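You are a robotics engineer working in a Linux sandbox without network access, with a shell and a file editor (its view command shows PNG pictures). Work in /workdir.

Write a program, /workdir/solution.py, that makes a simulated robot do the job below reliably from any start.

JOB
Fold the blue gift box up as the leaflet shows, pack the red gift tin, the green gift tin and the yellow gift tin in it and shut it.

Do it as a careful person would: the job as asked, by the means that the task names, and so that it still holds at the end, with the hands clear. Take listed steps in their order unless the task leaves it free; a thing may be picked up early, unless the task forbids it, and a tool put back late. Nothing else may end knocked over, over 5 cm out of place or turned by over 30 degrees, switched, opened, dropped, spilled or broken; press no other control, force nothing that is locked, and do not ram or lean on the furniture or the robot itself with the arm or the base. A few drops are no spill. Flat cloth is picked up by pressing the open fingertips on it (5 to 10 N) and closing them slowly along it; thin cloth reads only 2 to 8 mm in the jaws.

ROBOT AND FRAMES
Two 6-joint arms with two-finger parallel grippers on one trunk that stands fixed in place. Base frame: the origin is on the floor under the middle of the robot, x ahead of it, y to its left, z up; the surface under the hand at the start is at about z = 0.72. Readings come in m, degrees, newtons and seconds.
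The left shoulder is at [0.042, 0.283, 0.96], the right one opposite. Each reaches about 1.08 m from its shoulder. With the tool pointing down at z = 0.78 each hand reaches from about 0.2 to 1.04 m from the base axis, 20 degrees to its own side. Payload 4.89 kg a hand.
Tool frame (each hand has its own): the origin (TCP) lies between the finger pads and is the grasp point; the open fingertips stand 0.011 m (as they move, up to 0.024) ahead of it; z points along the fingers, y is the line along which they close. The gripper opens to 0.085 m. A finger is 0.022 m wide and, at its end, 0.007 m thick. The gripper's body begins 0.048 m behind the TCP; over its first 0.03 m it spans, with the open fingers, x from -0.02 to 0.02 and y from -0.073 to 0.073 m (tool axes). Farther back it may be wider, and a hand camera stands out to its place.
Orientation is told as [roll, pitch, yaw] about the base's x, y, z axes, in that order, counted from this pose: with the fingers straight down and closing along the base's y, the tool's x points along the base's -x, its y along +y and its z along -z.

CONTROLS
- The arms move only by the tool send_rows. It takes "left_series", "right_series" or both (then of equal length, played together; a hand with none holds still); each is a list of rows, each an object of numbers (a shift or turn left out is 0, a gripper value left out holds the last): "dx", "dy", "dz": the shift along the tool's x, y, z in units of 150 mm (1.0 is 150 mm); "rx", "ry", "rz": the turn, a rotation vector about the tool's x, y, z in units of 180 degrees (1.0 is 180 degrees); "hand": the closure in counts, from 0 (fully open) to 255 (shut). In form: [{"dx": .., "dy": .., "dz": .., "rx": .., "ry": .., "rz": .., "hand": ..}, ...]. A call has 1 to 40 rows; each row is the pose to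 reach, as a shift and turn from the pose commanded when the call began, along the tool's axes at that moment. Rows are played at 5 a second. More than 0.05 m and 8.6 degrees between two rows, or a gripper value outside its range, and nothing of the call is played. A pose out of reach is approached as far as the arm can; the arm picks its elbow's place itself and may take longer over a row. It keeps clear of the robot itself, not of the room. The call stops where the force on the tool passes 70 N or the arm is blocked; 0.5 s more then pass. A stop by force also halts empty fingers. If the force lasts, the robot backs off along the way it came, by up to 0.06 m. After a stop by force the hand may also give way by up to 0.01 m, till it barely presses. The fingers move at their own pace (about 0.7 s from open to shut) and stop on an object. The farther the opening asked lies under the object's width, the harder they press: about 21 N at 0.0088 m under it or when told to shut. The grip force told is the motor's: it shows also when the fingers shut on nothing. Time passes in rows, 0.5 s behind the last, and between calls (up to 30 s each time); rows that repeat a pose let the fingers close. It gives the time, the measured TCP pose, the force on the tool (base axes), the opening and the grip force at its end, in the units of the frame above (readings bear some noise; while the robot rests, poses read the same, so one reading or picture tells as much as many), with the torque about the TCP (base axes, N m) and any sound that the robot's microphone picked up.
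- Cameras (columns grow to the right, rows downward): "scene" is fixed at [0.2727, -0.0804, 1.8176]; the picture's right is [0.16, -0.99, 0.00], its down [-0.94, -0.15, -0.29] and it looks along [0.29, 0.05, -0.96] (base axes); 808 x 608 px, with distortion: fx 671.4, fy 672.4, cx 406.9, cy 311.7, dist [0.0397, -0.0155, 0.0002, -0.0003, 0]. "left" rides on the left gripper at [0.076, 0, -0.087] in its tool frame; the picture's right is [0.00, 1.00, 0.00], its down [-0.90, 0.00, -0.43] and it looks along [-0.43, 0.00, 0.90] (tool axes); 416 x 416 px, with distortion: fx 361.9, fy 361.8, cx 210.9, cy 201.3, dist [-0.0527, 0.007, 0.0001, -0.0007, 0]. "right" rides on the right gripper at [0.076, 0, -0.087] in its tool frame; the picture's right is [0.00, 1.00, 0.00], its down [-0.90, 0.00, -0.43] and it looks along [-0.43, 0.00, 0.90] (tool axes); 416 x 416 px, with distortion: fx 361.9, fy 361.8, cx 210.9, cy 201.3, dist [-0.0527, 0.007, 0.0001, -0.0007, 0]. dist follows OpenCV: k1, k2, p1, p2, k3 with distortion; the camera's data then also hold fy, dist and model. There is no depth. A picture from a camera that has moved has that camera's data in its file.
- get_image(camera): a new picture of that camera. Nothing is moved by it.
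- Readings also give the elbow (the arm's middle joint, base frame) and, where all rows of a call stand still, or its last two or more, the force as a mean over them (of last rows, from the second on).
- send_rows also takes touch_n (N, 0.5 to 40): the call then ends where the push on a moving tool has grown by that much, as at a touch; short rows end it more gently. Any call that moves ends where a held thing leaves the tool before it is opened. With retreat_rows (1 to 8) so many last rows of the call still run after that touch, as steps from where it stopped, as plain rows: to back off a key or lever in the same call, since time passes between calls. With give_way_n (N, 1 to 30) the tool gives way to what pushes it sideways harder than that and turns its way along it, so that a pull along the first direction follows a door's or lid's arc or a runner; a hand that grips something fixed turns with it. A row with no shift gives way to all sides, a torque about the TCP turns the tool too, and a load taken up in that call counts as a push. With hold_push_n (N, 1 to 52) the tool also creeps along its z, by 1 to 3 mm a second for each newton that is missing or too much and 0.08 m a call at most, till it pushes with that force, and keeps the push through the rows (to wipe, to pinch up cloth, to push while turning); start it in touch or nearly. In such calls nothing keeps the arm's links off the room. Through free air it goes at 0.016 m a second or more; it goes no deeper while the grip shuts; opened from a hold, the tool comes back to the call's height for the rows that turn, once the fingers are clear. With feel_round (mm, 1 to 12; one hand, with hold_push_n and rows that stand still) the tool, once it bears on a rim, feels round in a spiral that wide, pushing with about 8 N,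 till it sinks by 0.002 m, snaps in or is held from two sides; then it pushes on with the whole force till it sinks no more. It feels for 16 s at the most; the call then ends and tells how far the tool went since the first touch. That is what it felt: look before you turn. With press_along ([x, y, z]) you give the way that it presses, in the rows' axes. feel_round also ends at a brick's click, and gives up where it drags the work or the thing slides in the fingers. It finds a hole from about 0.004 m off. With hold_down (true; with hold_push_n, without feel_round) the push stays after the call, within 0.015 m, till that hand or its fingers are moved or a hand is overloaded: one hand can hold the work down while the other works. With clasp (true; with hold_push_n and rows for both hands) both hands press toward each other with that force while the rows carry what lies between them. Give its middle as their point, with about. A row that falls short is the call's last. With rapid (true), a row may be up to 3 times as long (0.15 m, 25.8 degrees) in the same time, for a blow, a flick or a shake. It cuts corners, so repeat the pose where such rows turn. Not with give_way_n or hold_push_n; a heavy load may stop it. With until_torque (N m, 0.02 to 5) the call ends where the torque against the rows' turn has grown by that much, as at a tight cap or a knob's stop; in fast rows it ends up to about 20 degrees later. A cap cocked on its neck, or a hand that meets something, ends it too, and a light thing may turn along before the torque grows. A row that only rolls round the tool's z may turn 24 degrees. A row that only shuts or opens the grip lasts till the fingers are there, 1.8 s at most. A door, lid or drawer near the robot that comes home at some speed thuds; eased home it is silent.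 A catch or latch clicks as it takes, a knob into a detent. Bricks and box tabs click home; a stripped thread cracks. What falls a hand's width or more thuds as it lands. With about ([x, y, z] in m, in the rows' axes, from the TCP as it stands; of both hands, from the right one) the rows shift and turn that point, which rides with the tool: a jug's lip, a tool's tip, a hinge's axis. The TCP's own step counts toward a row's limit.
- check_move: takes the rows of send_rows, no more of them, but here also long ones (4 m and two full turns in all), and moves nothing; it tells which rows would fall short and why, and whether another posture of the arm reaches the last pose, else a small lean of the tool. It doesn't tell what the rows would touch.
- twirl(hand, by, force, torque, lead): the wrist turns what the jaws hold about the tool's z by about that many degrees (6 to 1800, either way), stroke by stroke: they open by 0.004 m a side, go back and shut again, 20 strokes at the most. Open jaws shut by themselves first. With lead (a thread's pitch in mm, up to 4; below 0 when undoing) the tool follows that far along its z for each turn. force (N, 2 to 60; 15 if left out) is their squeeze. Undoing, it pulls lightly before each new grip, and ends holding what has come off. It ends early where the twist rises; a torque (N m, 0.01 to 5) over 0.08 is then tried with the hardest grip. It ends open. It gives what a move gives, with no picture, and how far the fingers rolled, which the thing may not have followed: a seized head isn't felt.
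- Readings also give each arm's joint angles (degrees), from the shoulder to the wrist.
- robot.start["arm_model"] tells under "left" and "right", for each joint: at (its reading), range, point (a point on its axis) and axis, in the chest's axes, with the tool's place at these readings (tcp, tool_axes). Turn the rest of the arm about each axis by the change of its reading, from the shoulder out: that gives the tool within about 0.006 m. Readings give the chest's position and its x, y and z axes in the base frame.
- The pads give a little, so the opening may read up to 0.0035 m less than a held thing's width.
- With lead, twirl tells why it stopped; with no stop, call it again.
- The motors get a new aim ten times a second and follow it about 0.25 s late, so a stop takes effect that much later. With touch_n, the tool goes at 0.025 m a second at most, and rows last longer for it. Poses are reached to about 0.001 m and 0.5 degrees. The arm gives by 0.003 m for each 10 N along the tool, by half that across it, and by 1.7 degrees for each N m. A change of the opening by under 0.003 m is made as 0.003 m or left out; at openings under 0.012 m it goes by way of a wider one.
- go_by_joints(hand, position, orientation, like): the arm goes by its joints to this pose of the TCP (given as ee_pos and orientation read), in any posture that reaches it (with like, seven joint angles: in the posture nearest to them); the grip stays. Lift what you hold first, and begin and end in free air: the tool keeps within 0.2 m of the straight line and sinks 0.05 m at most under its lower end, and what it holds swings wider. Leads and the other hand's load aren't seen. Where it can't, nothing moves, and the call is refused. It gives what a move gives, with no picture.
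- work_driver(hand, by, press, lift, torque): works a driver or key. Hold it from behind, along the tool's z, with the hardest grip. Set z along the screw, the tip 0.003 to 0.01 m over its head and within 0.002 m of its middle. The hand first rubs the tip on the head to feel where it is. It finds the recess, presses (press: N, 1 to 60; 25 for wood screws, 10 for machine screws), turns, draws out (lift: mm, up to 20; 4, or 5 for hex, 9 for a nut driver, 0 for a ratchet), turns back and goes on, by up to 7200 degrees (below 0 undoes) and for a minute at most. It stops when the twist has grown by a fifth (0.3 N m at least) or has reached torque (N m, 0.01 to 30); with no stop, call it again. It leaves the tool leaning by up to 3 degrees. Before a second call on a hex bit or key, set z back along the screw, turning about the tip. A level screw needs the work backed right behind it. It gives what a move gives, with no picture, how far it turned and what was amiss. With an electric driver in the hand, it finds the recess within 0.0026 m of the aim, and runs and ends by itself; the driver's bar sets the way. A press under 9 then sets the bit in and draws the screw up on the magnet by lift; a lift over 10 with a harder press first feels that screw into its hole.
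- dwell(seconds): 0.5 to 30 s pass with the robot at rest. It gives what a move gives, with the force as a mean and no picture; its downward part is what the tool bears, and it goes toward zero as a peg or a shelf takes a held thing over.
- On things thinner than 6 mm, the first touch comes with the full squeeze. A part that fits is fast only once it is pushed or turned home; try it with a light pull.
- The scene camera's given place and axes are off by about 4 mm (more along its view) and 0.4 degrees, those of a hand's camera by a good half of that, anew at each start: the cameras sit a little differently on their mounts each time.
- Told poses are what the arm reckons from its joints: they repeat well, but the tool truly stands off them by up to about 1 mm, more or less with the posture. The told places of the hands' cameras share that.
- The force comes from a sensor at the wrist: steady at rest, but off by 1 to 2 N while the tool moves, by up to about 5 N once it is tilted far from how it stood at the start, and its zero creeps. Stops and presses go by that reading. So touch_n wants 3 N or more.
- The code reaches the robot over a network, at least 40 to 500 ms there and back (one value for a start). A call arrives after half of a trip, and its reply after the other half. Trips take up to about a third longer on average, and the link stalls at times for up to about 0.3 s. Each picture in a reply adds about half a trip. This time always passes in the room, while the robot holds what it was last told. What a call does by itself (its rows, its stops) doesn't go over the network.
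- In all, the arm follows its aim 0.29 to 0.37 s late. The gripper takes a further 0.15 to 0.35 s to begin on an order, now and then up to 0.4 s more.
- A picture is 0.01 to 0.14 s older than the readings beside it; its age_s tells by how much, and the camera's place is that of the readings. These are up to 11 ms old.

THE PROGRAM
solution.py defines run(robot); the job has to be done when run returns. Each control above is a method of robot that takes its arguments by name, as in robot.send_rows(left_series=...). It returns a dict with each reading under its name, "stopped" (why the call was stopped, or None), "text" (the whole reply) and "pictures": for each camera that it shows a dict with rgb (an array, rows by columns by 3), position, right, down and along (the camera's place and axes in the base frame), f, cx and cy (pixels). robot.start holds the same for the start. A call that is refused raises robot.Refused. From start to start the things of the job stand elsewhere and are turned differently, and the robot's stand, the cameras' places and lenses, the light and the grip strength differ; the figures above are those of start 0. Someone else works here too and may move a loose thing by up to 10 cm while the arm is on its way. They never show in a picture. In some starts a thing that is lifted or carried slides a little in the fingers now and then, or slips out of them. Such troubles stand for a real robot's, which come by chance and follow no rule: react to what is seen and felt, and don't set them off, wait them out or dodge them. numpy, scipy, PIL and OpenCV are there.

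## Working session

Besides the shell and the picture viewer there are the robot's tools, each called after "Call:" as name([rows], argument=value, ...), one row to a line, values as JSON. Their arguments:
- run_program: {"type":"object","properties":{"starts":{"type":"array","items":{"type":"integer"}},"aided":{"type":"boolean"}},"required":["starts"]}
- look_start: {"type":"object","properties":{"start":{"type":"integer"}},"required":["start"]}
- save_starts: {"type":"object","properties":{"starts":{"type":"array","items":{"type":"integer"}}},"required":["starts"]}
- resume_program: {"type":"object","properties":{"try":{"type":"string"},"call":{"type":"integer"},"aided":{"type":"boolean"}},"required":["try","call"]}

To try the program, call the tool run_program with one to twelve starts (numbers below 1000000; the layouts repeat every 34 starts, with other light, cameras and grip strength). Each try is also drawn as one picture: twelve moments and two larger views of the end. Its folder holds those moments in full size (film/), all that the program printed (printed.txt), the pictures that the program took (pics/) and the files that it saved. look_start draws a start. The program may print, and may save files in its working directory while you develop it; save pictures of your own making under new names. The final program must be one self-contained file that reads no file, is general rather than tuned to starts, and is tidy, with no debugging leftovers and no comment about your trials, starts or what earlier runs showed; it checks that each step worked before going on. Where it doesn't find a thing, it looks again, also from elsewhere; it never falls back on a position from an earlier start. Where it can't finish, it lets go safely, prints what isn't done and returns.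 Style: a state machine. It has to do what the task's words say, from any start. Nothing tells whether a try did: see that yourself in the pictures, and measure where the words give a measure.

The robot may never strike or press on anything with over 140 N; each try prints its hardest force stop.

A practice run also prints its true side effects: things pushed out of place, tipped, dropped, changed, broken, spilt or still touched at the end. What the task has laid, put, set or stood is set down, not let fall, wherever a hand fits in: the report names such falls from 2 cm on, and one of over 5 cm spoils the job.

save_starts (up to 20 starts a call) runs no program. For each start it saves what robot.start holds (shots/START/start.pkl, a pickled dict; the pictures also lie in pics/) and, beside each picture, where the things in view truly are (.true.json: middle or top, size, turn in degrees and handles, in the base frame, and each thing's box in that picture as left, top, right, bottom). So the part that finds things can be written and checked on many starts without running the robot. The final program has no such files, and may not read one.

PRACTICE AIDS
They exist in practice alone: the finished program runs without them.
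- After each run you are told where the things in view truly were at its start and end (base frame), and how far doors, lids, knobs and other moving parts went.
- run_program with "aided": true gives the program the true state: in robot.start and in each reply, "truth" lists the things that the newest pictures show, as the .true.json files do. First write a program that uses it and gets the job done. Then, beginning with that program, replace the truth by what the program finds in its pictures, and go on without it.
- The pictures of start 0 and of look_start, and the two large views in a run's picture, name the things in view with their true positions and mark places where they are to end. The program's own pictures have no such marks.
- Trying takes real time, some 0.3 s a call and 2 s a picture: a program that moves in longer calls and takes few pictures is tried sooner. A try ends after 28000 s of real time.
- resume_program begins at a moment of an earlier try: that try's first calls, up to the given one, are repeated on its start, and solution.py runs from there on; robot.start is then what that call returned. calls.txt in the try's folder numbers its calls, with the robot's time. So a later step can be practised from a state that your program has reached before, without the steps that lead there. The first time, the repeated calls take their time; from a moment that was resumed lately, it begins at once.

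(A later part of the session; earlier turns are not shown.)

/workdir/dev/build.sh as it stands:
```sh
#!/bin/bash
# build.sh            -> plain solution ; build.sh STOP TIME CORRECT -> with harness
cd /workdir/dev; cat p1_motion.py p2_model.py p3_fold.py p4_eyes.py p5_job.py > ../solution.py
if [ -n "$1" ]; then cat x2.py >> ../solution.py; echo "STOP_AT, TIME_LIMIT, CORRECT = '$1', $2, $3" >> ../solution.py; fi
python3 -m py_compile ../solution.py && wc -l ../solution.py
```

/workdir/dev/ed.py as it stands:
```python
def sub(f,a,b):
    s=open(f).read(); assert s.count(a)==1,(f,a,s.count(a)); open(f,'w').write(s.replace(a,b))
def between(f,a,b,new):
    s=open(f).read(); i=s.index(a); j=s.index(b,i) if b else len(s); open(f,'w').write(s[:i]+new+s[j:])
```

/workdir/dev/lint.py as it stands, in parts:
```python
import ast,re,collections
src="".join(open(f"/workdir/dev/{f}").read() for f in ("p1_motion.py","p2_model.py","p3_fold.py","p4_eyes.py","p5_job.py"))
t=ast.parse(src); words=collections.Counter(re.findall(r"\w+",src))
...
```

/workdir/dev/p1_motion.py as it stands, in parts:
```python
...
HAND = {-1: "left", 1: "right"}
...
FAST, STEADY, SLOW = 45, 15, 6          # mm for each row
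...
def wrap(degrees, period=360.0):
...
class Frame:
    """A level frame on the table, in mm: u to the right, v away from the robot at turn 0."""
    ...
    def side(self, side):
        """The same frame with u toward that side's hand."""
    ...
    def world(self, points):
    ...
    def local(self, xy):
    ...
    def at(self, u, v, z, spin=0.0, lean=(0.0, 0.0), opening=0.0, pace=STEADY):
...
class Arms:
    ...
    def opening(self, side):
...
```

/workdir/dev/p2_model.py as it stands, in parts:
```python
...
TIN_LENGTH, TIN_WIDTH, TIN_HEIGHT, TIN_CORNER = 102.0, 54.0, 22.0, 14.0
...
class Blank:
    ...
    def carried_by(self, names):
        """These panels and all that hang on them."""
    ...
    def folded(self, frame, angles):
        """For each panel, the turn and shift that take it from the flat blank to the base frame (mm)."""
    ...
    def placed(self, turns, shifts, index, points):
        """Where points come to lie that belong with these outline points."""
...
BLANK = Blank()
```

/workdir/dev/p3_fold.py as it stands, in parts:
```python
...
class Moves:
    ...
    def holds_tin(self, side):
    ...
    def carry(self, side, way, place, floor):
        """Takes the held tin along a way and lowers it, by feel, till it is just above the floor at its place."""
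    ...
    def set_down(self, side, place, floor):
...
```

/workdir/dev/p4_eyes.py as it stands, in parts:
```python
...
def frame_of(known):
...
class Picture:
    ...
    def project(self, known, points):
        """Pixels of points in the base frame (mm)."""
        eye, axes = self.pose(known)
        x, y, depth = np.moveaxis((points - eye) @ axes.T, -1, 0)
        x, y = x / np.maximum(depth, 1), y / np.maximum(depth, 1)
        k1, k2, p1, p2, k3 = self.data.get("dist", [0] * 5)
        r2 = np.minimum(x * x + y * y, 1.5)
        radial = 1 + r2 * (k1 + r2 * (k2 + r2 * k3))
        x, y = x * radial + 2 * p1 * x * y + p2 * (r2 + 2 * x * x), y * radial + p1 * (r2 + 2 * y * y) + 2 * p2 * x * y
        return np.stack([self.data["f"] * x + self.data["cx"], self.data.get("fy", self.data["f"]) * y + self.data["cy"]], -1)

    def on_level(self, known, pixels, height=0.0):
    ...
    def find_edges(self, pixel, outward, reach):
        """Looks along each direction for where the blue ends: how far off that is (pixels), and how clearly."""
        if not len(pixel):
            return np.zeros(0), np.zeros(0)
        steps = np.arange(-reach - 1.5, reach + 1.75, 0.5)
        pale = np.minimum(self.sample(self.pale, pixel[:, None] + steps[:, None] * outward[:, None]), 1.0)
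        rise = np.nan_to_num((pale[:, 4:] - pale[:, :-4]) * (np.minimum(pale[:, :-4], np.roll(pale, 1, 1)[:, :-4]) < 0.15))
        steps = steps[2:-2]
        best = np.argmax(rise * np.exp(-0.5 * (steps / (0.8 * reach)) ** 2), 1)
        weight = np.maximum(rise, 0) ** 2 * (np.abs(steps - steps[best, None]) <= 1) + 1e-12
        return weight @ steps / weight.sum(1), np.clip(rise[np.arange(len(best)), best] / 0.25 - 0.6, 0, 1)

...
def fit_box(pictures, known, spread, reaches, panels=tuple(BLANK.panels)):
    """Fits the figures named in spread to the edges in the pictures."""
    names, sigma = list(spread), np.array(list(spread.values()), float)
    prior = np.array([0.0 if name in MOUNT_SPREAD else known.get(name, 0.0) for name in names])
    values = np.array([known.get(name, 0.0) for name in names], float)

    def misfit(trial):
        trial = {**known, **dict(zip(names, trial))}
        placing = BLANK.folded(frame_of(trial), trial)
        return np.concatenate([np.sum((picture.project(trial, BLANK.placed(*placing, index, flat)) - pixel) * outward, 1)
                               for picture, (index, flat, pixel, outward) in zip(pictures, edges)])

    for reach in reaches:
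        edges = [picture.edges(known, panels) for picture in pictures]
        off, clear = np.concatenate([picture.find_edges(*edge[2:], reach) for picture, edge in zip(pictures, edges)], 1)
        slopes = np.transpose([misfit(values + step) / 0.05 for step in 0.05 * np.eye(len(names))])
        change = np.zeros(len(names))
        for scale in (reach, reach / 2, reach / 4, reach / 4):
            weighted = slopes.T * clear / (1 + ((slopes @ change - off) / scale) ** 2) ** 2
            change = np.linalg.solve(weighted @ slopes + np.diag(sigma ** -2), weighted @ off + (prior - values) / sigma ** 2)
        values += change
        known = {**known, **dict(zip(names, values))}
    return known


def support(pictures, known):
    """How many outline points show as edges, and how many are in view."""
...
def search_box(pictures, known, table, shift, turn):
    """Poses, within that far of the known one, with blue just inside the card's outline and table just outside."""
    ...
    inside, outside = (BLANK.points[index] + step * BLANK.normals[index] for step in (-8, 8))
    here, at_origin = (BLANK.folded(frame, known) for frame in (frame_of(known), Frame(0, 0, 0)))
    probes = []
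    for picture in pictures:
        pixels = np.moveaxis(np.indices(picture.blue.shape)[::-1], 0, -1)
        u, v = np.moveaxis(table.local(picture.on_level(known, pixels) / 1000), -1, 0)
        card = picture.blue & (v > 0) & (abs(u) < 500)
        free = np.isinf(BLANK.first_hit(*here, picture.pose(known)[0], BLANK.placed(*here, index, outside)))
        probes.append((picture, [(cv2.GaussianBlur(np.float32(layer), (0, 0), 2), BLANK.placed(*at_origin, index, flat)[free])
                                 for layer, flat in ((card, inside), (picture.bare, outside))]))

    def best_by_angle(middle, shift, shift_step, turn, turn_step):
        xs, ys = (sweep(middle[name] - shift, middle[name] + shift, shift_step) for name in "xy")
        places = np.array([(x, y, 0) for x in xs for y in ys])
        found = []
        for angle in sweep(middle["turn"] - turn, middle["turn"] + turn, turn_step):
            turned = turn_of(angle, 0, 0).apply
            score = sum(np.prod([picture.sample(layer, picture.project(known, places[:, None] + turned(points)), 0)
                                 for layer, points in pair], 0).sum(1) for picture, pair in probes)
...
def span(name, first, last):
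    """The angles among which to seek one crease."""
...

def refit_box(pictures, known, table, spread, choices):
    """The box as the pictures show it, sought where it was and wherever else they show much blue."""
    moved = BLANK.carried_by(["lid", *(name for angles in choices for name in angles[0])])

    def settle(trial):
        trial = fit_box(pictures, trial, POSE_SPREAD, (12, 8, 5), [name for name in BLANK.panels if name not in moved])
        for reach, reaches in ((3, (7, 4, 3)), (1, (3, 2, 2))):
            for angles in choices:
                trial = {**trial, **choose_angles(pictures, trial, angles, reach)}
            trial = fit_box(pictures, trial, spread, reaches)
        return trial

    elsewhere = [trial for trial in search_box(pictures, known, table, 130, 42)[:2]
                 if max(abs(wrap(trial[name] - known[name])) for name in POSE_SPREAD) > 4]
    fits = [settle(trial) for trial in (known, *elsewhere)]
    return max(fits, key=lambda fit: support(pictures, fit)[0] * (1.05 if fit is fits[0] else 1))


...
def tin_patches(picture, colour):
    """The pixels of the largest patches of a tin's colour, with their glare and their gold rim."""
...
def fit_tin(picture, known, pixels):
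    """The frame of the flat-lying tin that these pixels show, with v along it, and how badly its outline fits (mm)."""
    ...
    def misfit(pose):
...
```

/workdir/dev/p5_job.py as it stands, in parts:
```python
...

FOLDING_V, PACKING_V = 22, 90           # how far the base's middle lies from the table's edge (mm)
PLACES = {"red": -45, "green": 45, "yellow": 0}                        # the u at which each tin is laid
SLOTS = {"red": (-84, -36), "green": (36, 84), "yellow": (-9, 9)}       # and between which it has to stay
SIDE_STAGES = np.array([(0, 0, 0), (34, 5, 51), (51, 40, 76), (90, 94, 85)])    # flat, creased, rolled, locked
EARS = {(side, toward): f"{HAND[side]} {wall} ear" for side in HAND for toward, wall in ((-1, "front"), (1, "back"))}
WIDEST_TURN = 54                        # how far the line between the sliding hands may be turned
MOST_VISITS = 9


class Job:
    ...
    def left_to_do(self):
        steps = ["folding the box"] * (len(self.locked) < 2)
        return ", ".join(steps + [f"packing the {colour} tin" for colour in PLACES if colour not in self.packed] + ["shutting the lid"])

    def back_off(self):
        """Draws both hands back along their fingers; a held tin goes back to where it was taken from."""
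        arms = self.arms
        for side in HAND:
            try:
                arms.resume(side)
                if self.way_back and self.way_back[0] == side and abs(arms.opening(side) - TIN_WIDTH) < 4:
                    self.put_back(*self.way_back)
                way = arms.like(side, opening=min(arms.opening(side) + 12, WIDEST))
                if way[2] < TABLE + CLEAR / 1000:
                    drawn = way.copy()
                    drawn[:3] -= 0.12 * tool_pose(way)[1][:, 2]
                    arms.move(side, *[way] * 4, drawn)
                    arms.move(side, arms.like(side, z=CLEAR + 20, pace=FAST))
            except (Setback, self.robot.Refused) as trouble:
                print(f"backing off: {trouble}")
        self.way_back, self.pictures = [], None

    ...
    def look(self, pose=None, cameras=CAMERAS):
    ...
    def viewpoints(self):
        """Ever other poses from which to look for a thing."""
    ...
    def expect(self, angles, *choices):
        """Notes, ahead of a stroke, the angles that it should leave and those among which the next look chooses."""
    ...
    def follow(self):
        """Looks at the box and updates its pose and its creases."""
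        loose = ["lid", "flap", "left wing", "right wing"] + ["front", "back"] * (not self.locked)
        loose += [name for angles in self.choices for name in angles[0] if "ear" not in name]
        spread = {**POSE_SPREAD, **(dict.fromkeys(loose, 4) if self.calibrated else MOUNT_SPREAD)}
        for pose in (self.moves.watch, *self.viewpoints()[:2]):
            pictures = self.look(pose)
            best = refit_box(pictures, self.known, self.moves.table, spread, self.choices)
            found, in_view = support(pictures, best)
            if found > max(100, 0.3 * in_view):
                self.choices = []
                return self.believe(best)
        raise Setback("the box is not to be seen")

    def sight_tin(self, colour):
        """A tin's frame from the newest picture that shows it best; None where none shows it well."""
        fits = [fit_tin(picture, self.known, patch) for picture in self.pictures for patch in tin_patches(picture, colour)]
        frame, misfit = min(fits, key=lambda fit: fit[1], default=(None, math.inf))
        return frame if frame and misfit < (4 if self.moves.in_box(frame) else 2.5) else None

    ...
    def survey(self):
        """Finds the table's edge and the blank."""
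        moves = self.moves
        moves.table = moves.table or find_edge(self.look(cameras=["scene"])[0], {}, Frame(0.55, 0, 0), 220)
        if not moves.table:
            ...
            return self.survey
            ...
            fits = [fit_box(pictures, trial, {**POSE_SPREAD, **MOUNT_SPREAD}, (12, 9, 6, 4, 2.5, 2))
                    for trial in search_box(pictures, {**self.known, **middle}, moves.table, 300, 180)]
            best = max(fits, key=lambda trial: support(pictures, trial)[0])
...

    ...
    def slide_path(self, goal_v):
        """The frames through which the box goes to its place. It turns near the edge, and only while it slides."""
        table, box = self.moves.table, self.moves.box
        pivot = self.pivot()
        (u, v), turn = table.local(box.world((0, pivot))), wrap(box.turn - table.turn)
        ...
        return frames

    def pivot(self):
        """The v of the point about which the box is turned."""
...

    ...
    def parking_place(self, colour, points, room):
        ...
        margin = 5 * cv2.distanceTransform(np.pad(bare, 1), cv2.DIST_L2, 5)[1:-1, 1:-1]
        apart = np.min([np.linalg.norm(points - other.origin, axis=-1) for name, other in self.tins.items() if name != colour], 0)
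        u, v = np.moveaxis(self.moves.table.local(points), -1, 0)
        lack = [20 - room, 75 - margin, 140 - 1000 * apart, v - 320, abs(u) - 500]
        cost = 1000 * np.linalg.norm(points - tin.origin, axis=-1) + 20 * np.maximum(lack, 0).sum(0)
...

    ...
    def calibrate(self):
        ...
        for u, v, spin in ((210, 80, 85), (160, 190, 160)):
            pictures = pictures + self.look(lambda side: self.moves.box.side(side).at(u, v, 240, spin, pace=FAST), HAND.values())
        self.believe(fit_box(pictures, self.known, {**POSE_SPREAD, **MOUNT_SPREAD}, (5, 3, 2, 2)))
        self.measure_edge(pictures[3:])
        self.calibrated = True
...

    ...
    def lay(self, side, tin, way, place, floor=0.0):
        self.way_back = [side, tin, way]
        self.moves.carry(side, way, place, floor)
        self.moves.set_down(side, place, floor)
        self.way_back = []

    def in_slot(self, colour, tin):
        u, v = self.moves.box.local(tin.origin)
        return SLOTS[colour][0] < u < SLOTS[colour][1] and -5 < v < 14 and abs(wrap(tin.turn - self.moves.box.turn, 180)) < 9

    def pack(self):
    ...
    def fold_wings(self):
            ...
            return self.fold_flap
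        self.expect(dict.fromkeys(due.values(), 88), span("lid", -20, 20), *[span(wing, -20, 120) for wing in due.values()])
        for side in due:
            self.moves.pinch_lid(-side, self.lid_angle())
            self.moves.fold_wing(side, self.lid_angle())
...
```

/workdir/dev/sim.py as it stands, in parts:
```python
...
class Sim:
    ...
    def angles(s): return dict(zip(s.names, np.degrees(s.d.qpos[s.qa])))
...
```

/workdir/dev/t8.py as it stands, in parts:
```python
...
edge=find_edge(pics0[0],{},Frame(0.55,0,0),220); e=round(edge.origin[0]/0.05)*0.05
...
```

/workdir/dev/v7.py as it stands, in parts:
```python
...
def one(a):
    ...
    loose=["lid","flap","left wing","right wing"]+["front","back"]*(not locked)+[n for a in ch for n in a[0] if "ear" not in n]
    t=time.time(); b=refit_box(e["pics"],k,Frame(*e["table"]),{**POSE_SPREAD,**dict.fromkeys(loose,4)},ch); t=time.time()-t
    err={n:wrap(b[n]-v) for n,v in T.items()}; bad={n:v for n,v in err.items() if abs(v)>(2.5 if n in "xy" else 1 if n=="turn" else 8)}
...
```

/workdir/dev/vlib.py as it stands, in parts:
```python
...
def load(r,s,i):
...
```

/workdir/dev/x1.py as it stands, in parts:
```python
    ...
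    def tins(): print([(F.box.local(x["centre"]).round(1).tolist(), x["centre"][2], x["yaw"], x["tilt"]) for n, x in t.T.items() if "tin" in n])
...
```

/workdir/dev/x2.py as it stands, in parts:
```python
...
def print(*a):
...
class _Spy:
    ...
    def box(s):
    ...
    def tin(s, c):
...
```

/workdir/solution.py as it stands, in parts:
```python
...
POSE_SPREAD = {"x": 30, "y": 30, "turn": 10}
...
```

```bash
cd /workdir/dev; python3 - <<'EOF'
from ed import *
f='p1_motion.py'
s=open(f).read()
if not s.startswith('"""'):
    open(f,'w').write('''"""Folds the blue gift box from its flat blank, packs the three tins in it and shuts it.

The blank is slid to the table's near edge, where a finger gets under its panels. A hinged model of the blank is
fitted to the cameras' pictures after every step; it aims the next stroke and tells whether the last one worked.
"""
'''+s)
f='p4_eyes.py'
sub(f,'''        return np.stack([self.data["f"] * x + self.data["cx"], self.data.get("fy", self.data["f"]) * y + self.data["cy"]], -1)
''','''        fx, fy = self.data["f"], self.data.get("fy", self.data["f"])
        return np.stack([fx * x + self.data["cx"], fy * y + self.data["cy"]], -1)
''')
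sub(f,'''        rise = np.nan_to_num((pale[:, 4:] - pale[:, :-4]) * (np.minimum(pale[:, :-4], np.roll(pale, 1, 1)[:, :-4]) < 0.15))
''','''        from_blue = np.minimum(pale, np.roll(pale, 1, 1))[:, :-4] < 0.15
        rise = np.nan_to_num((pale[:, 4:] - pale[:, :-4]) * from_blue)
''')
between(f,'    def misfit(trial):\n        trial = {**known','        values += change','''    def misfit(trial):
        trial = {**known, **dict(zip(names, trial))}
        placing = BLANK.folded(frame_of(trial), trial)
        return np.concatenate([((view.project(trial, BLANK.placed(*placing, index, flat)) - pixel) * outward).sum(1)
                               for view, (index, flat, pixel, outward) in zip(pictures, edges)])

    for reach in reaches:
        edges = [picture.edges(known, panels) for picture in pictures]
        off, clear = np.concatenate([view.find_edges(*edge[2:], reach) for view, edge in zip(pictures, edges)], 1)
        slopes = np.transpose([misfit(values + step) / 0.05 for step in 0.05 * np.eye(len(names))])
        change = np.zeros(len(names))
        for scale in (reach, reach / 2, reach / 4, reach / 4):
            weighted = slopes.T * clear / (1 + ((slopes @ change - off) / scale) ** 2) ** 2
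            change = np.linalg.solve(weighted @ slopes + np.diag(sigma ** -2),
                                     weighted @ off + (prior - values) / sigma ** 2)
''')
sub(f,'''"""Fits the figures named in spread to the edges in the pictures."""''','''"""Fits the figures named in spread to these panels' edges, which are sought within ever fewer pixels."""''')
sub(f,'''        probes.append((picture, [(cv2.GaussianBlur(np.float32(layer), (0, 0), 2), BLANK.placed(*at_origin, index, flat)[free])
                                 for layer, flat in ((card, inside), (picture.bare, outside))]))
''','''        pair = [(cv2.GaussianBlur(np.float32(layer), (0, 0), 2), BLANK.placed(*at_origin, index, flat)[free])
                for layer, flat in ((card, inside), (picture.bare, outside))]
        probes.append((picture, pair))
''')
sub(f,'''def refit_box(pictures, known, table, spread, choices):
    """The box as the pictures show it, sought where it was and wherever else they show much blue."""
    moved = BLANK.carried_by(["lid", *(name for angles in choices for name in angles[0])])
''','''def refit_box(pictures, known, table, spread, choices, scope=(130, 42)):
    """The box as the pictures show it, sought where it was and elsewhere within that scope (mm, degrees)."""
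    moved = BLANK.carried_by(["lid", *(name for angles in choices for name in angles[0])])
''')
sub(f,'search_box(pictures, known, table, 130, 42)[:2]','search_box(pictures, known, table, *scope)[:2]')
f='p5_job.py'
sub(f,'''FOLDING_V, PACKING_V = 22, 90           # how far the base's middle lies from the table's edge (mm)
PLACES = {"red": -45, "green": 45, "yellow": 0}                        # the u at which each tin is laid
SLOTS = {"red": (-84, -36), "green": (36, 84), "yellow": (-9, 9)}       # and between which it has to stay
''','''FOLDING_V, PACKING_V = 22, 90           # how far the base's middle lies from the table's edge (mm)
PLACES = {"red": -45, "green": 45, "yellow": 0}                     # the u at which each tin is laid
SLOTS = {"red": (-84, -36), "green": (36, 84), "yellow": (-9, 9)}   # and between which it has to stay
''')
sub(f,'''MOST_VISITS = 9
''','''NEARBY, ANYWHERE = (130, 42), (300, 180)    # how far the box is sought (mm, degrees)
MOST_VISITS = 9                         # how often a state is entered without progress before the job is given up
''')
sub('p4_eyes.py','choices, scope=(130, 42)):','choices, scope):')
sub(f,'''        return ", ".join(steps + [f"packing the {colour} tin" for colour in PLACES if colour not in self.packed] + ["shutting the lid"])
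''','''        steps += [f"packing the {colour} tin" for colour in PLACES if colour not in self.packed]
        return ", ".join([*steps, "shutting the lid"])
''')
sub(f,'self.way_back[0] == side and abs(arms.opening(side) - TIN_WIDTH) < 4:','self.way_back[0] == side and self.moves.holds_tin(side):')
sub(f,'''        for pose in (self.moves.watch, *self.viewpoints()[:2]):
            pictures = self.look(pose)
            best = refit_box(pictures, self.known, self.moves.table, spread, self.choices)
            found, in_view = support(pictures, best)
            if found > max(100, 0.3 * in_view):
''','''        poses = self.moves.watch, *self.viewpoints()
        for pose, scope, share in zip(poses, (NEARBY, ANYWHERE, ANYWHERE), (0.3, 0.28, 0.25)):
            pictures = self.look(pose)
            best = refit_box(pictures, self.known, self.moves.table, spread, self.choices, scope)
            found, in_view = support(pictures, best)
            if found > max(100, share * in_view):
''')
sub(f,'moves.table, 300, 180)]','moves.table, *ANYWHERE)]')
sub(f,'''        fits = [fit_tin(picture, self.known, patch) for picture in self.pictures for patch in tin_patches(picture, colour)]
''','''        fits = [fit_tin(picture, self.known, patch)
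                for picture in self.pictures for patch in tin_patches(picture, colour)]
''')
between(f,'        table, box = self.moves.table, self.moves.box\n        pivot = self.pivot()','    def pivot(self)','''        table, box, pivot = self.moves.table, self.moves.box, self.pivot()
        (u, v), turn = table.local(box.world((0, pivot))), wrap(box.turn - table.turn)
        if self.known["back"] > 20:
            between = [(u / 2, max((v + goal_v) / 2, goal_v + 15 + 3 * abs(turn)), turn / 2)]
        else:
            turning_v = max(goal_v + pivot + 40, 130 * (abs(turn) > 30))
            between = [(u / 2, turning_v, turn * (abs(turn) > 15)), (0, turning_v, 0)]
        corners = np.array([(u, v, turn), *between, (0, goal_v + pivot, 0)])
        frames = [Frame(*box.origin, table.turn + turn)]
        for first, last in zip(corners, corners[1:]):
            steps = math.ceil(np.abs((last - first) / (30, 30, 7)).max())
            for u, v, turn in np.linspace(first, last, steps + 1)[1:]:
                at_pivot = Frame(*table.world((u, v)), table.turn + turn)
                frames.append(Frame(*at_pivot.world((0, -pivot)), at_pivot.turn))
        return frames

''')
sub(f,'''        apart = np.min([np.linalg.norm(points - other.origin, axis=-1) for name, other in self.tins.items() if name != colour], 0)
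''','''        apart = np.min([np.linalg.norm(points - other.origin, axis=-1)
                        for other in self.tins.values() if other is not tin], 0)
''')
sub(f,'''            pictures = pictures + self.look(lambda side: self.moves.box.side(side).at(u, v, 240, spin, pace=FAST), HAND.values())
''','''            pictures = pictures + self.look(lambda side: self.moves.box.side(side).at(u, v, 240, spin, pace=FAST),
                                            HAND.values())
''')
sub(f,'''        self.moves.carry(side, way, place, floor)
        self.moves.set_down(side, place, floor)
        self.way_back = []
''','''        self.moves.carry(side, way, place, floor)
        self.moves.set_down(side, place, floor)
        self.way_back = []
''')
sub(f,'''        return SLOTS[colour][0] < u < SLOTS[colour][1] and -5 < v < 14 and abs(wrap(tin.turn - self.moves.box.turn, 180)) < 9
''','''        square = abs(wrap(tin.turn - self.moves.box.turn, 180)) < 9
        return square and SLOTS[colour][0] < u < SLOTS[colour][1] and -5 < v < 14
''')
sub(f,'''        self.expect(dict.fromkeys(due.values(), 88), span("lid", -20, 20), *[span(wing, -20, 120) for wing in due.values()])
''','''        self.expect(dict.fromkeys(due.values(), 88), span("lid", -20, 20),
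                    *[span(wing, -20, 120) for wing in due.values()])
''')
sub('v7.py','dict.fromkeys(loose,4)},ch)','dict.fromkeys(loose,4)},ch,NEARBY if len(sys.argv)<4 else ANYWHERE)')
EOF
python3 lint.py; python3 -c "
from scipy import spatial; import numpy as np
print(spatial.KDTree(np.zeros((0,2))).query(np.zeros((2,2)))[0], spatial.KDTree(np.ones((3,2))).query(np.zeros((0,2)))[0])"; grep -n "overlook\|worst" p5_job.py t8.py; timeout 560 python3 t8.py 17 | tail -12 | cut -c1-200
```

```text
[]
[inf inf] []
p5_job.py:88:        return [lambda side, view=view: self.moves.overlook(side, *view)
t8.py:30:    def sight_tin(self,colour,worst=2.5):
>> pack 376s
[follow 407s] fw=85 | l:pad>yellow=43.6
>> pack 407s
>> fold_wings 407s
[follow 449s] bw=85 llw=89 rlw=90 x=482 | r:pad>tf=52.7 l:pad>llw=3.1 l:pad>tf=73.5 r:back>rlw=0.8 r:pad>rlw=2.8
>> fold_wings 449s
>> fold_flap 449s
[follow 476s] bw=86 lid=-36 tf=70 x=483 | r:pad>tf=49.9
>> fold_flap 476s
>> shut 476s
[ 512s] bw=88 lid=94 tf=85 x=481 yaw=-89 | r:palm>tf=2.1 r:pad>lid=9.9 l:couplerp>bw=2.4 r:pad>tf=4.0
end {'name': 'blue gift box', 'centre': [np.float64(0.4813), np.float64(-0.0005), np.float64(0.7208)], 'yaw': -89.2, 'tilt': 0.0} [('red gift tin', array([-73.,   3.])), ('green gift tin', array([74.,
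```

```bash
cd /workdir/dev; python3 lint.py; cat p5_job.py | sed -n 1,130p
```

```text
[]


# ---------------------------------------------------------------- the job

FOLDING_V, PACKING_V = 22, 90           # how far the base's middle lies from the table's edge (mm)
PLACES = {"red": -45, "green": 45, "yellow": 0}                     # the u at which each tin is laid
SLOTS = {"red": (-84, -36), "green": (36, 84), "yellow": (-9, 9)}   # and between which it has to stay
SIDE_STAGES = np.array([(0, 0, 0), (34, 5, 51), (51, 40, 76), (90, 94, 85)])    # flat, creased, rolled, locked
EARS = {(side, toward): f"{HAND[side]} {wall} ear" for side in HAND for toward, wall in ((-1, "front"), (1, "back"))}
WIDEST_TURN = 54                        # how far the line between the sliding hands may be turned
NEARBY, ANYWHERE = (130, 42), (300, 180)    # how far the box is sought (mm, degrees)
MOST_VISITS = 9                         # how often a state is entered without progress before the job is given up


class Job:
    """A state machine: each state does one step, checks it and returns the state that is to follow."""

    def __init__(self, robot):
        self.robot, self.arms = robot, Arms(robot)
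        self.moves = Moves(self.arms)
        self.known = dict.fromkeys(BLANK.panels, 0.0)
        self.pictures = [Picture(camera, robot.start["pictures"][camera]) for camera in CAMERAS]
        self.tins, self.packed, self.locked = {}, [], []
        self.choices, self.way_back = [], []
        self.calibrated, self.after_slide = False, None

    def run(self):
        state, visits = self.survey, collections.Counter()
        while state:
            attempt = state, len(self.locked), len(self.packed)
            visits[attempt] += 1
            try:
                if visits[attempt] > MOST_VISITS:
                    self.back_off()
                    print("Not done:", self.left_to_do())
                    return
                following = state()
                if state == self.slide != following:
                    visits[attempt] = 0
                state = following
            except (Setback, self.robot.Refused) as trouble:
                print(f"{state.__name__}: {trouble}")
                self.back_off()
        print("Done: the box is folded, packed and shut.")

    def left_to_do(self):
        steps = ["folding the box"] * (len(self.locked) < 2)
        steps += [f"packing the {colour} tin" for colour in PLACES if colour not in self.packed]
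        return ", ".join([*steps, "shutting the lid"])

    def back_off(self):
        """Draws both hands back along their fingers; a held tin goes back to where it was taken from."""
        arms = self.arms
        for side in HAND:
            try:
                arms.resume(side)
                if self.way_back and self.way_back[0] == side and self.moves.holds_tin(side):
                    self.put_back(*self.way_back)
                way = arms.like(side, opening=min(arms.opening(side) + 12, WIDEST))
                if way[2] < TABLE + CLEAR / 1000:
                    drawn = way.copy()
                    drawn[:3] -= 0.12 * tool_pose(way)[1][:, 2]
                    arms.move(side, *[way] * 4, drawn)
                    arms.move(side, arms.like(side, z=CLEAR + 20, pace=FAST))
            except (Setback, self.robot.Refused) as trouble:
                print(f"backing off: {trouble}")
        self.way_back, self.pictures = [], None

    def put_back(self, side, tin, way):
        nearest = np.argmin([np.linalg.norm(point[:2] - self.arms.way[side][:2]) for point in way])
        floor = CARD * self.moves.in_box(tin)
        self.moves.carry(side, way[nearest::-1], tin, floor)
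        self.moves.set_down(side, tin, floor)

    # ---- looking

    def look(self, pose=None, cameras=CAMERAS):
        if pose:
            with contextlib.suppress(OutOfReach):
                self.arms.go({side: [pose(side)] * 2 for side in HAND})
            for side in HAND:
                self.arms.resume(side)
        self.pictures = [Picture(camera, self.robot.get_image(camera=camera)["pictures"][camera]) for camera in cameras]
        return self.pictures

    def viewpoints(self):
        """Ever other poses from which to look for a thing."""
        return [lambda side, view=view: self.moves.overlook(side, *view)
                for view in ((330, 20, 0), (430, 60, 30), (220, 170, 0), (330, 250, 100))]

    def believe(self, known):
        self.known, self.moves.box = known, frame_of(known)

    def expect(self, angles, *choices):
        """Notes, ahead of a stroke, the angles that it should leave and those among which the next look chooses."""
        self.known, self.choices = {**self.known, **angles}, choices

    def follow(self):
        """Looks at the box and updates its pose and its creases."""
        loose = ["lid", "flap", "left wing", "right wing"] + ["front", "back"] * (not self.locked)
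        loose += [name for angles in self.choices for name in angles[0] if "ear" not in name]
        spread = {**POSE_SPREAD, **(dict.fromkeys(loose, 4) if self.calibrated else MOUNT_SPREAD)}
        poses = self.moves.watch, *self.viewpoints()
        for pose, scope, share in zip(poses, (NEARBY, ANYWHERE, ANYWHERE), (0.3, 0.28, 0.25)):
            pictures = self.look(pose)
            best = refit_box(pictures, self.known, self.moves.table, spread, self.choices, scope)
            found, in_view = support(pictures, best)
            if found > max(100, share * in_view):
                self.choices = []
                return self.believe(best)
        raise Setback("the box is not to be seen")

    def sight_tin(self, colour):
        """A tin's frame from the newest picture that shows it best; None where none shows it well."""
        fits = [fit_tin(picture, self.known, patch)
                for picture in self.pictures for patch in tin_patches(picture, colour)]
        frame, misfit = min(fits, key=lambda fit: fit[1], default=(None, math.inf))
        return frame if frame and misfit < (4 if self.moves.in_box(frame) else 2.5) else None

    def find_tin(self, colour):
        for pose in [None] * bool(self.pictures) + self.viewpoints():
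            if pose:
                self.look(pose)
            if tin := self.sight_tin(colour):
                return tin
        raise Setback(f"the {colour} tin is not to be seen")

    # ---- getting the blank ready

    def survey(self):
```

```bash
cd /workdir/dev; mkdir -p old/v37; cp p?_*.py old/v37/; ./build.sh; cat > t11.py <<'EOF'
import cam, sys, os
s=cam.start(int(sys.argv[1])); g={}; exec(open("/workdir/solution.py").read(),g)
class R:
    class Refused(Exception): pass
    start=s; n=0
    def send_rows(s_,**k):
        s_.n+=1
        return {**s,"text":"","stopped":None,"left_width":.054,"right_width":.054}
    def get_image(s_,camera): return s
g["MOST_VISITS"]=2; r=R(); g["run"](r); print(r.n)
EOF
time python3 t11.py 5; grep -n -i "debug\|trial \|todo\|start [0-9]\|earlier run\|open(" ../solution.py | grep -v "for trial in\|trial = \|trial)" ; cat > v13.py <<'EOF'
exec(open('/workdir/dev/vlib.py').read())
for s,i in ((102,3),(102,9),(105,16),(109,19),(114,21),(116,11),(119,27)):
    e=load(34,s,i); T=e["true"]; k=dict(e["known"]); g=np.random.default_rng(i+s)
    for n,d in zip(POSE_SPREAD,(200,200,100)): k[n]+=g.uniform(-d,d)
    t=time.time(); b=refit_box(e["pics"],k,Frame(*e["table"]),{**POSE_SPREAD,"lid":4,"back":4},e["choices"],ANYWHERE); f,n=support(e["pics"],b)
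    print(s,i,e["state"],f"{time.time()-t:.0f}s {f/n:.2f}",[[round(wrap(r[n]-T[n])) for n in POSE_SPREAD] for r in (k,b)])
EOF
python3 v13.py
```

```text
1426 ../solution.py
Not done: folding the box, packing the red tin, packing the green tin, packing the yellow tin, shutting the lid
23
102 3 clear_tins 7s 0.93 [[54, -165, -81], [-1, -2, 0]]
102 9 fold_back 8s 0.43 [[-137, -133, 0], [0, 0, -1]]
105 16 fold_front 5s 0.48 [[52, -81, 65], [-2, 0, 0]]
109 19 slide 3s 0.45 [[61, -11, -14], [-1, 0, 0]]
114 21 pack 3s 0.66 [[20, -88, 80], [0, 0, 0]]
116 11 fold_back 9s 0.47 [[-173, -116, -41], [1, 0, 0]]
119 27 fold_flap 4s 0.63 [[117, -49, -15], [0, 0, 0]]
real	0m7.771s
user	0m7.010s
sys	0m1.706s
```

Call:
run_program(starts=[205,206,208,209,210,212,213,214,215,219,220,222], aided=false)

```text
start 205: the program ran to its end; ended at 646 s after 234 calls; force stops 0; side effects: none; picture: runs/037_start205/film.png
truly, at the start (base frame, m): blue gift box middle [0.736, 0.105, 0.721], turned -128.0 degrees; red gift tin middle [0.692, -0.218, 0.731], turned 49.0 degrees; blue gift box inside top [0.739, 0.103, 0.722], turned -128.0 degrees; green gift tin middle [0.879, -0.36, 0.731], turned -22.0 degrees; yellow gift tin middle [0.787, 0.456, 0.731], turned 92.0 degrees; blue gift box front wall middle [0.664, 0.162, 0.721], turned to 0.0 degrees (shut 90.0, open 0.0); blue gift box right back ear middle [0.718, -0.063, 0.721], turned to 0.0 degrees (shut 90.0, open 0.0); blue gift box right inner wall middle [0.613, -0.05, 0.721], turned to 0.0 degrees (shut 90.0, open 0.0); blue gift box right lid wing middle [0.803, -0.11, 0.721], turned to 0.0 degrees (shut 90.0, open 0.0); blue gift box right wall top middle [0.63, -0.028, 0.721], turned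 to 0.0 degrees (shut 90.0, open 0.0); blue gift box right front ear middle [0.576, 0.05, 0.721], turned to -0.0 degrees (shut 90.0, open 0.0); blue gift box left front ear middle [0.753, 0.273, 0.721], turned to -0.0 degrees (shut 90.0, open 0.0); blue gift box right outer wall middle [0.647, -0.006, 0.721], turned to 0.0 degrees (shut 90.0, open 0.0); blue gift box left outer wall middle [0.824, 0.217, 0.721], turned to 0.0 degrees (shut 90.0, open 0.0); blue gift box left wall top middle [0.841, 0.239, 0.721], turned to 0.0 degrees (shut 90.0, open 0.0); blue gift box left inner wall middle [0.859, 0.261, 0.721], turned to 0.0 degrees (shut 90.0, open 0.0)
truly, at the end (base frame, m): blue gift box right wall top middle [0.65, -0.113, 0.773], turned to 92.1 degrees (shut 90.0, open 0.0); blue gift box left wall top middle [0.651, 0.115, 0.773], turned to 95.2 degrees (shut 90.0, open 0.0); blue gift box right front ear middle [0.613, -0.112, 0.746], turned to 89.6 degrees (shut 90.0, open 0.0); blue gift box left front ear middle [0.614, 0.115, 0.746], turned to 89.6 degrees (shut 90.0, open 0.0); blue gift box right lid wing middle [0.647, -0.107, 0.751], turned to 88.8 degrees (shut 90.0, open 0.0); blue gift box left lid wing middle [0.648, 0.109, 0.751], turned to 88.8 degrees (shut 90.0, open 0.0); blue gift box right outer wall middle [0.65, -0.115, 0.747], turned to 89.5 degrees (shut 90.0, open 0.0); blue gift box left outer wall middle [0.651, 0.117, 0.747], turned to 89.5 degrees (shut 90.0, open 0.0); blue gift box right inner wall middle [0.65, -0.11, 0.747], turned to 87.1 degrees (shut 90.0, open 0.0); blue gift box left inner wall middle [0.651, 0.112, 0.747], turned to 84.0 degrees (shut 90.0, open 0.0); blue gift box lid middle [0.651, 0.001, 0.771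], turned to 90.7 degrees (shut 90.0, open 0.0); blue gift box front wall middle [0.584, 0.002, 0.747], turned to 89.2 degrees (shut 90.0, open 0.0); blue gift box tuck flap middle [0.586, 0.002, 0.746], turned to 88.8 degrees (shut 90.0, open 0.0); blue gift box back wall middle [0.716, 0.001, 0.747], turned to 91.1 degrees (shut 90.0, open 0.0)
truly, parts that move: blue gift box front wall turns from 90 (shut) to 0 (open) degrees: 0 at the start, 0 to 162.7 on the way, 89.2 at the end; blue gift box right back ear turns from 90 (shut) to 0 (open) degrees: 0 at the start, -22.3 to 145 on the way, 89.6 at the end; blue gift box right inner wall turns from 90 (shut) to 0 (open) degrees: 0 at the start, -0.3 to 137.9 on the way, 87.1 at the end; blue gift box right lid wing turns from 90 (shut) to 0 (open) degrees: 0 at the start, -0.3 to 167.5 on the way, 88.8 at the end; blue gift box right wall top turns from 90 (shut) to 0 (open) degrees: 0 at the start, 0 to 95.1 on the way, 92.1 at the end; blue gift box right front ear turns from 90 (shut) to 0 (open) degrees: -0 at the start, -71.5 to 148.6 on the way, 89.6 at the end; blue gift box left front ear turns from 90 (shut) to 0 (open) degrees: -0 at the start, -71.5 to 148.4 on the way, 89.6 at the end; blue gift box right outer wall turns from 90 (shut) to 0 (open) degrees: 0 at the start, -0.1 to 91.6 on the way, 89.5 at the end
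Done: the box is folded, packed and shut.

start 206: the program ran to its end; ended at 710 s after 245 calls; force stops 0; side effects: none; picture: runs/037_start206/film.png
truly, at the start (base frame, m): blue gift box middle [0.683, 0.177, 0.721], turned 163.0 degrees; red gift tin middle [0.628, -0.303, 0.731], turned -20.0 degrees; blue gift box inside top [0.682, 0.173, 0.722], turned 163.0 degrees; green gift tin middle [0.781, -0.268, 0.731], turned 160.0 degrees; yellow gift tin middle [0.652, 0.431, 0.731], turned 78.0 degrees; blue gift box right front ear middle [0.572, 0.305, 0.721], turned to -0.0 degrees (shut 90.0, open 0.0); blue gift box right wall top middle [0.52, 0.226, 0.721], turned to 0.0 degrees (shut 90.0, open 0.0); blue gift box right outer wall middle [0.547, 0.218, 0.721], turned to 0.0 degrees (shut 90.0, open 0.0); blue gift box right inner wall middle [0.493, 0.234, 0.721], turned to 0.0 degrees (shut 90.0, open 0.0); blue gift box right back ear middle [0.52, 0.131, 0.721], turned to 0.0 degrees (shut 90.0, open 0.0); blue gift box front wall middle [0.709, 0.265, 0.721], turned to 0.0 degrees (shut 90.0, open 0.0); blue gift box back wall middle [0.656, 0.089, 0.721], turned to -0.0 degrees (shut 90.0, open 0.0); blue gift box tuck flap middle [0.605, -0.082, 0.721], turned to 0.0 degrees (shut 90.0, open 0.0); blue gift box right lid wing middle [0.508, 0.035, 0.721], turned to 0.0 degrees (shut 90.0, open 0.0); leaflet middle [0.993, -0.245, 0.844], turned -89.0 degrees; blue gift box left lid wing middle [0.751, -0.038, 0.721], turned to 0.0 degrees (shut 90.0, open 0.0)
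truly, at the end (base frame, m): blue gift box right wall top middle [0.551, -0.115, 0.773], turned to 92.7 degrees (shut 90.0, open 0.0); blue gift box left wall top middle [0.552, 0.113, 0.773], turned to 95.1 degrees (shut 90.0, open 0.0); blue gift box left front ear middle [0.515, 0.113, 0.746], turned to 89.6 degrees (shut 90.0, open 0.0); blue gift box right front ear middle [0.514, -0.114, 0.746], turned to 89.6 degrees (shut 90.0, open 0.0); blue gift box left lid wing middle [0.549, 0.107, 0.751], turned to 88.8 degrees (shut 90.0, open 0.0); blue gift box right lid wing middle [0.548, -0.109, 0.751], turned to 88.8 degrees (shut 90.0, open 0.0); blue gift box left outer wall middle [0.552, 0.115, 0.747], turned to 89.5 degrees (shut 90.0, open 0.0); blue gift box right outer wall middle [0.551, -0.117, 0.747], turned to 89.5 degrees (shut 90.0, open 0.0); blue gift box right inner wall middle [0.551, -0.112, 0.747], turned to 86.5 degrees (shut 90.0, open 0.0); blue gift box left inner wall middle [0.552, 0.11, 0.747], turned to 84.1 degrees (shut 90.0, open 0.0); blue gift box lid middle [0.551, -0.001, 0.771], turned to 90.8 degrees (shut 90.0, open 0.0); blue gift box front wall middle [0.485, -0.001, 0.747], turned to 89.2 degrees (shut 90.0, open 0.0); blue gift box tuck flap middle [0.487, -0.001, 0.746], turned to 88.7 degrees (shut 90.0, open 0.0); blue gift box back wall middle [0.617, -0.001, 0.747], turned to 91.0 degrees (shut 90.0, open 0.0)
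truly, parts that move: blue gift box right front ear turns from 90 (shut) to 0 (open) degrees: -0 at the start, -70.9 to 149 on the way, 89.6 at the end; blue gift box right wall top turns from 90 (shut) to 0 (open) degrees: 0 at the start, 0 to 95.9 on the way, 92.7 at the end; blue gift box right outer wall turns from 90 (shut) to 0 (open) degrees: 0 at the start, -0.1 to 92.1 on the way, 89.5 at the end; blue gift box right inner wall turns from 90 (shut) to 0 (open) degrees: 0 at the start, -0.1 to 137.5 on the way, 86.5 at the end; blue gift box right back ear turns from 90 (shut) to 0 (open) degrees: 0 at the start, -24.6 to 143.1 on the way, 89.6 at the end; blue gift box front wall turns from 90 (shut) to 0 (open) degrees: 0 at the start, 0 to 162.4 on the way, 89.2 at the end; blue gift box back wall turns from 90 (shut) to 0 (open) degrees: -0 at the start, -1 to 154.1 on the way, 91 at the end; blue gift box tuck flap turns from 90 (shut) to 0 (open) degrees: 0 at the start, 0 to 137.9 on the way, 88.7 at the end
Done: the box is folded, packed and shut.

start 208: the program ran to its end; ended at 725 s after 239 calls; force stops 0; side effects: none; picture: runs/037_start208/film.png
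truly, at the start (base frame, m): blue gift box middle [0.624, -0.176, 0.721], turned -78.0 degrees; red gift tin middle [0.628, -0.393, 0.733], turned -23.0 degrees; blue gift box inside top [0.628, -0.175, 0.722], turned -78.0 degrees; green gift tin middle [0.791, -0.318, 0.733], turned -167.0 degrees; yellow gift tin middle [0.68, 0.303, 0.731], turned 77.0 degrees; blue gift box right inner wall middle [0.664, -0.37, 0.721], turned to 0.0 degrees (shut 90.0, open 0.0); blue gift box right wall top middle [0.659, -0.342, 0.721], turned to -0.0 degrees (shut 90.0, open 0.0); blue gift box right outer wall middle [0.653, -0.315, 0.721], turned to -0.0 degrees (shut 90.0, open 0.0); blue gift box right front ear middle [0.564, -0.334, 0.721], turned to -0.0 degrees (shut 90.0, open 0.0); blue gift box right back ear middle [0.742, -0.297, 0.721], turned to -0.0 degrees (shut 90.0, open 0.0); blue gift box left inner wall middle [0.584, 0.019, 0.721], turned to 0.0 degrees (shut 90.0, open 0.0); blue gift box left wall top middle [0.59, -0.009, 0.721], turned to 0.0 degrees (shut 90.0, open 0.0); blue gift box left back ear middle [0.684, -0.017, 0.721], turned to 0.0 degrees (shut 90.0, open 0.0); blue gift box left outer wall middle [0.595, -0.037, 0.721], turned to 0.0 degrees (shut 90.0, open 0.0); blue gift box right lid wing middle [0.832, -0.262, 0.721], turned to -0.0 degrees (shut 90.0, open 0.0); blue gift box left lid wing middle [0.781, -0.014, 0.721], turned to 0.0 degrees (shut 90.0, open 0.0)
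truly, at the end (base frame, m): blue gift box right wall top middle [0.594, -0.113, 0.773], turned to 93.7 degrees (shut 90.0, open 0.0); blue gift box left wall top middle [0.596, 0.114, 0.773], turned to 93.8 degrees (shut 90.0, open 0.0); blue gift box right front ear middle [0.557, -0.113, 0.746], turned to 89.6 degrees (shut 90.0, open 0.0); blue gift box right lid wing middle [0.591, -0.107, 0.751], turned to 90.1 degrees (shut 90.0, open 0.0); blue gift box left lid wing middle [0.593, 0.108, 0.751], turned to 89.8 degrees (shut 90.0, open 0.0); blue gift box right outer wall middle [0.594, -0.116, 0.747], turned to 89.5 degrees (shut 90.0, open 0.0); blue gift box left outer wall middle [0.596, 0.116, 0.747], turned to 89.5 degrees (shut 90.0, open 0.0); blue gift box right inner wall middle [0.594, -0.111, 0.747], turned to 85.5 degrees (shut 90.0, open 0.0); blue gift box left inner wall middle [0.596, 0.111, 0.747], turned to 85.4 degrees (shut 90.0, open 0.0); blue gift box lid middle [0.595, 0.0, 0.771], turned to 90.8 degrees (shut 90.0, open 0.0); blue gift box front wall middle [0.529, 0.001, 0.747], turned to 89.2 degrees (shut 90.0, open 0.0); blue gift box tuck flap middle [0.531, 0.001, 0.746], turned to 88.8 degrees (shut 90.0, open 0.0); blue gift box back wall middle [0.66, 0.0, 0.747], turned to 91.1 degrees (shut 90.0, open 0.0)
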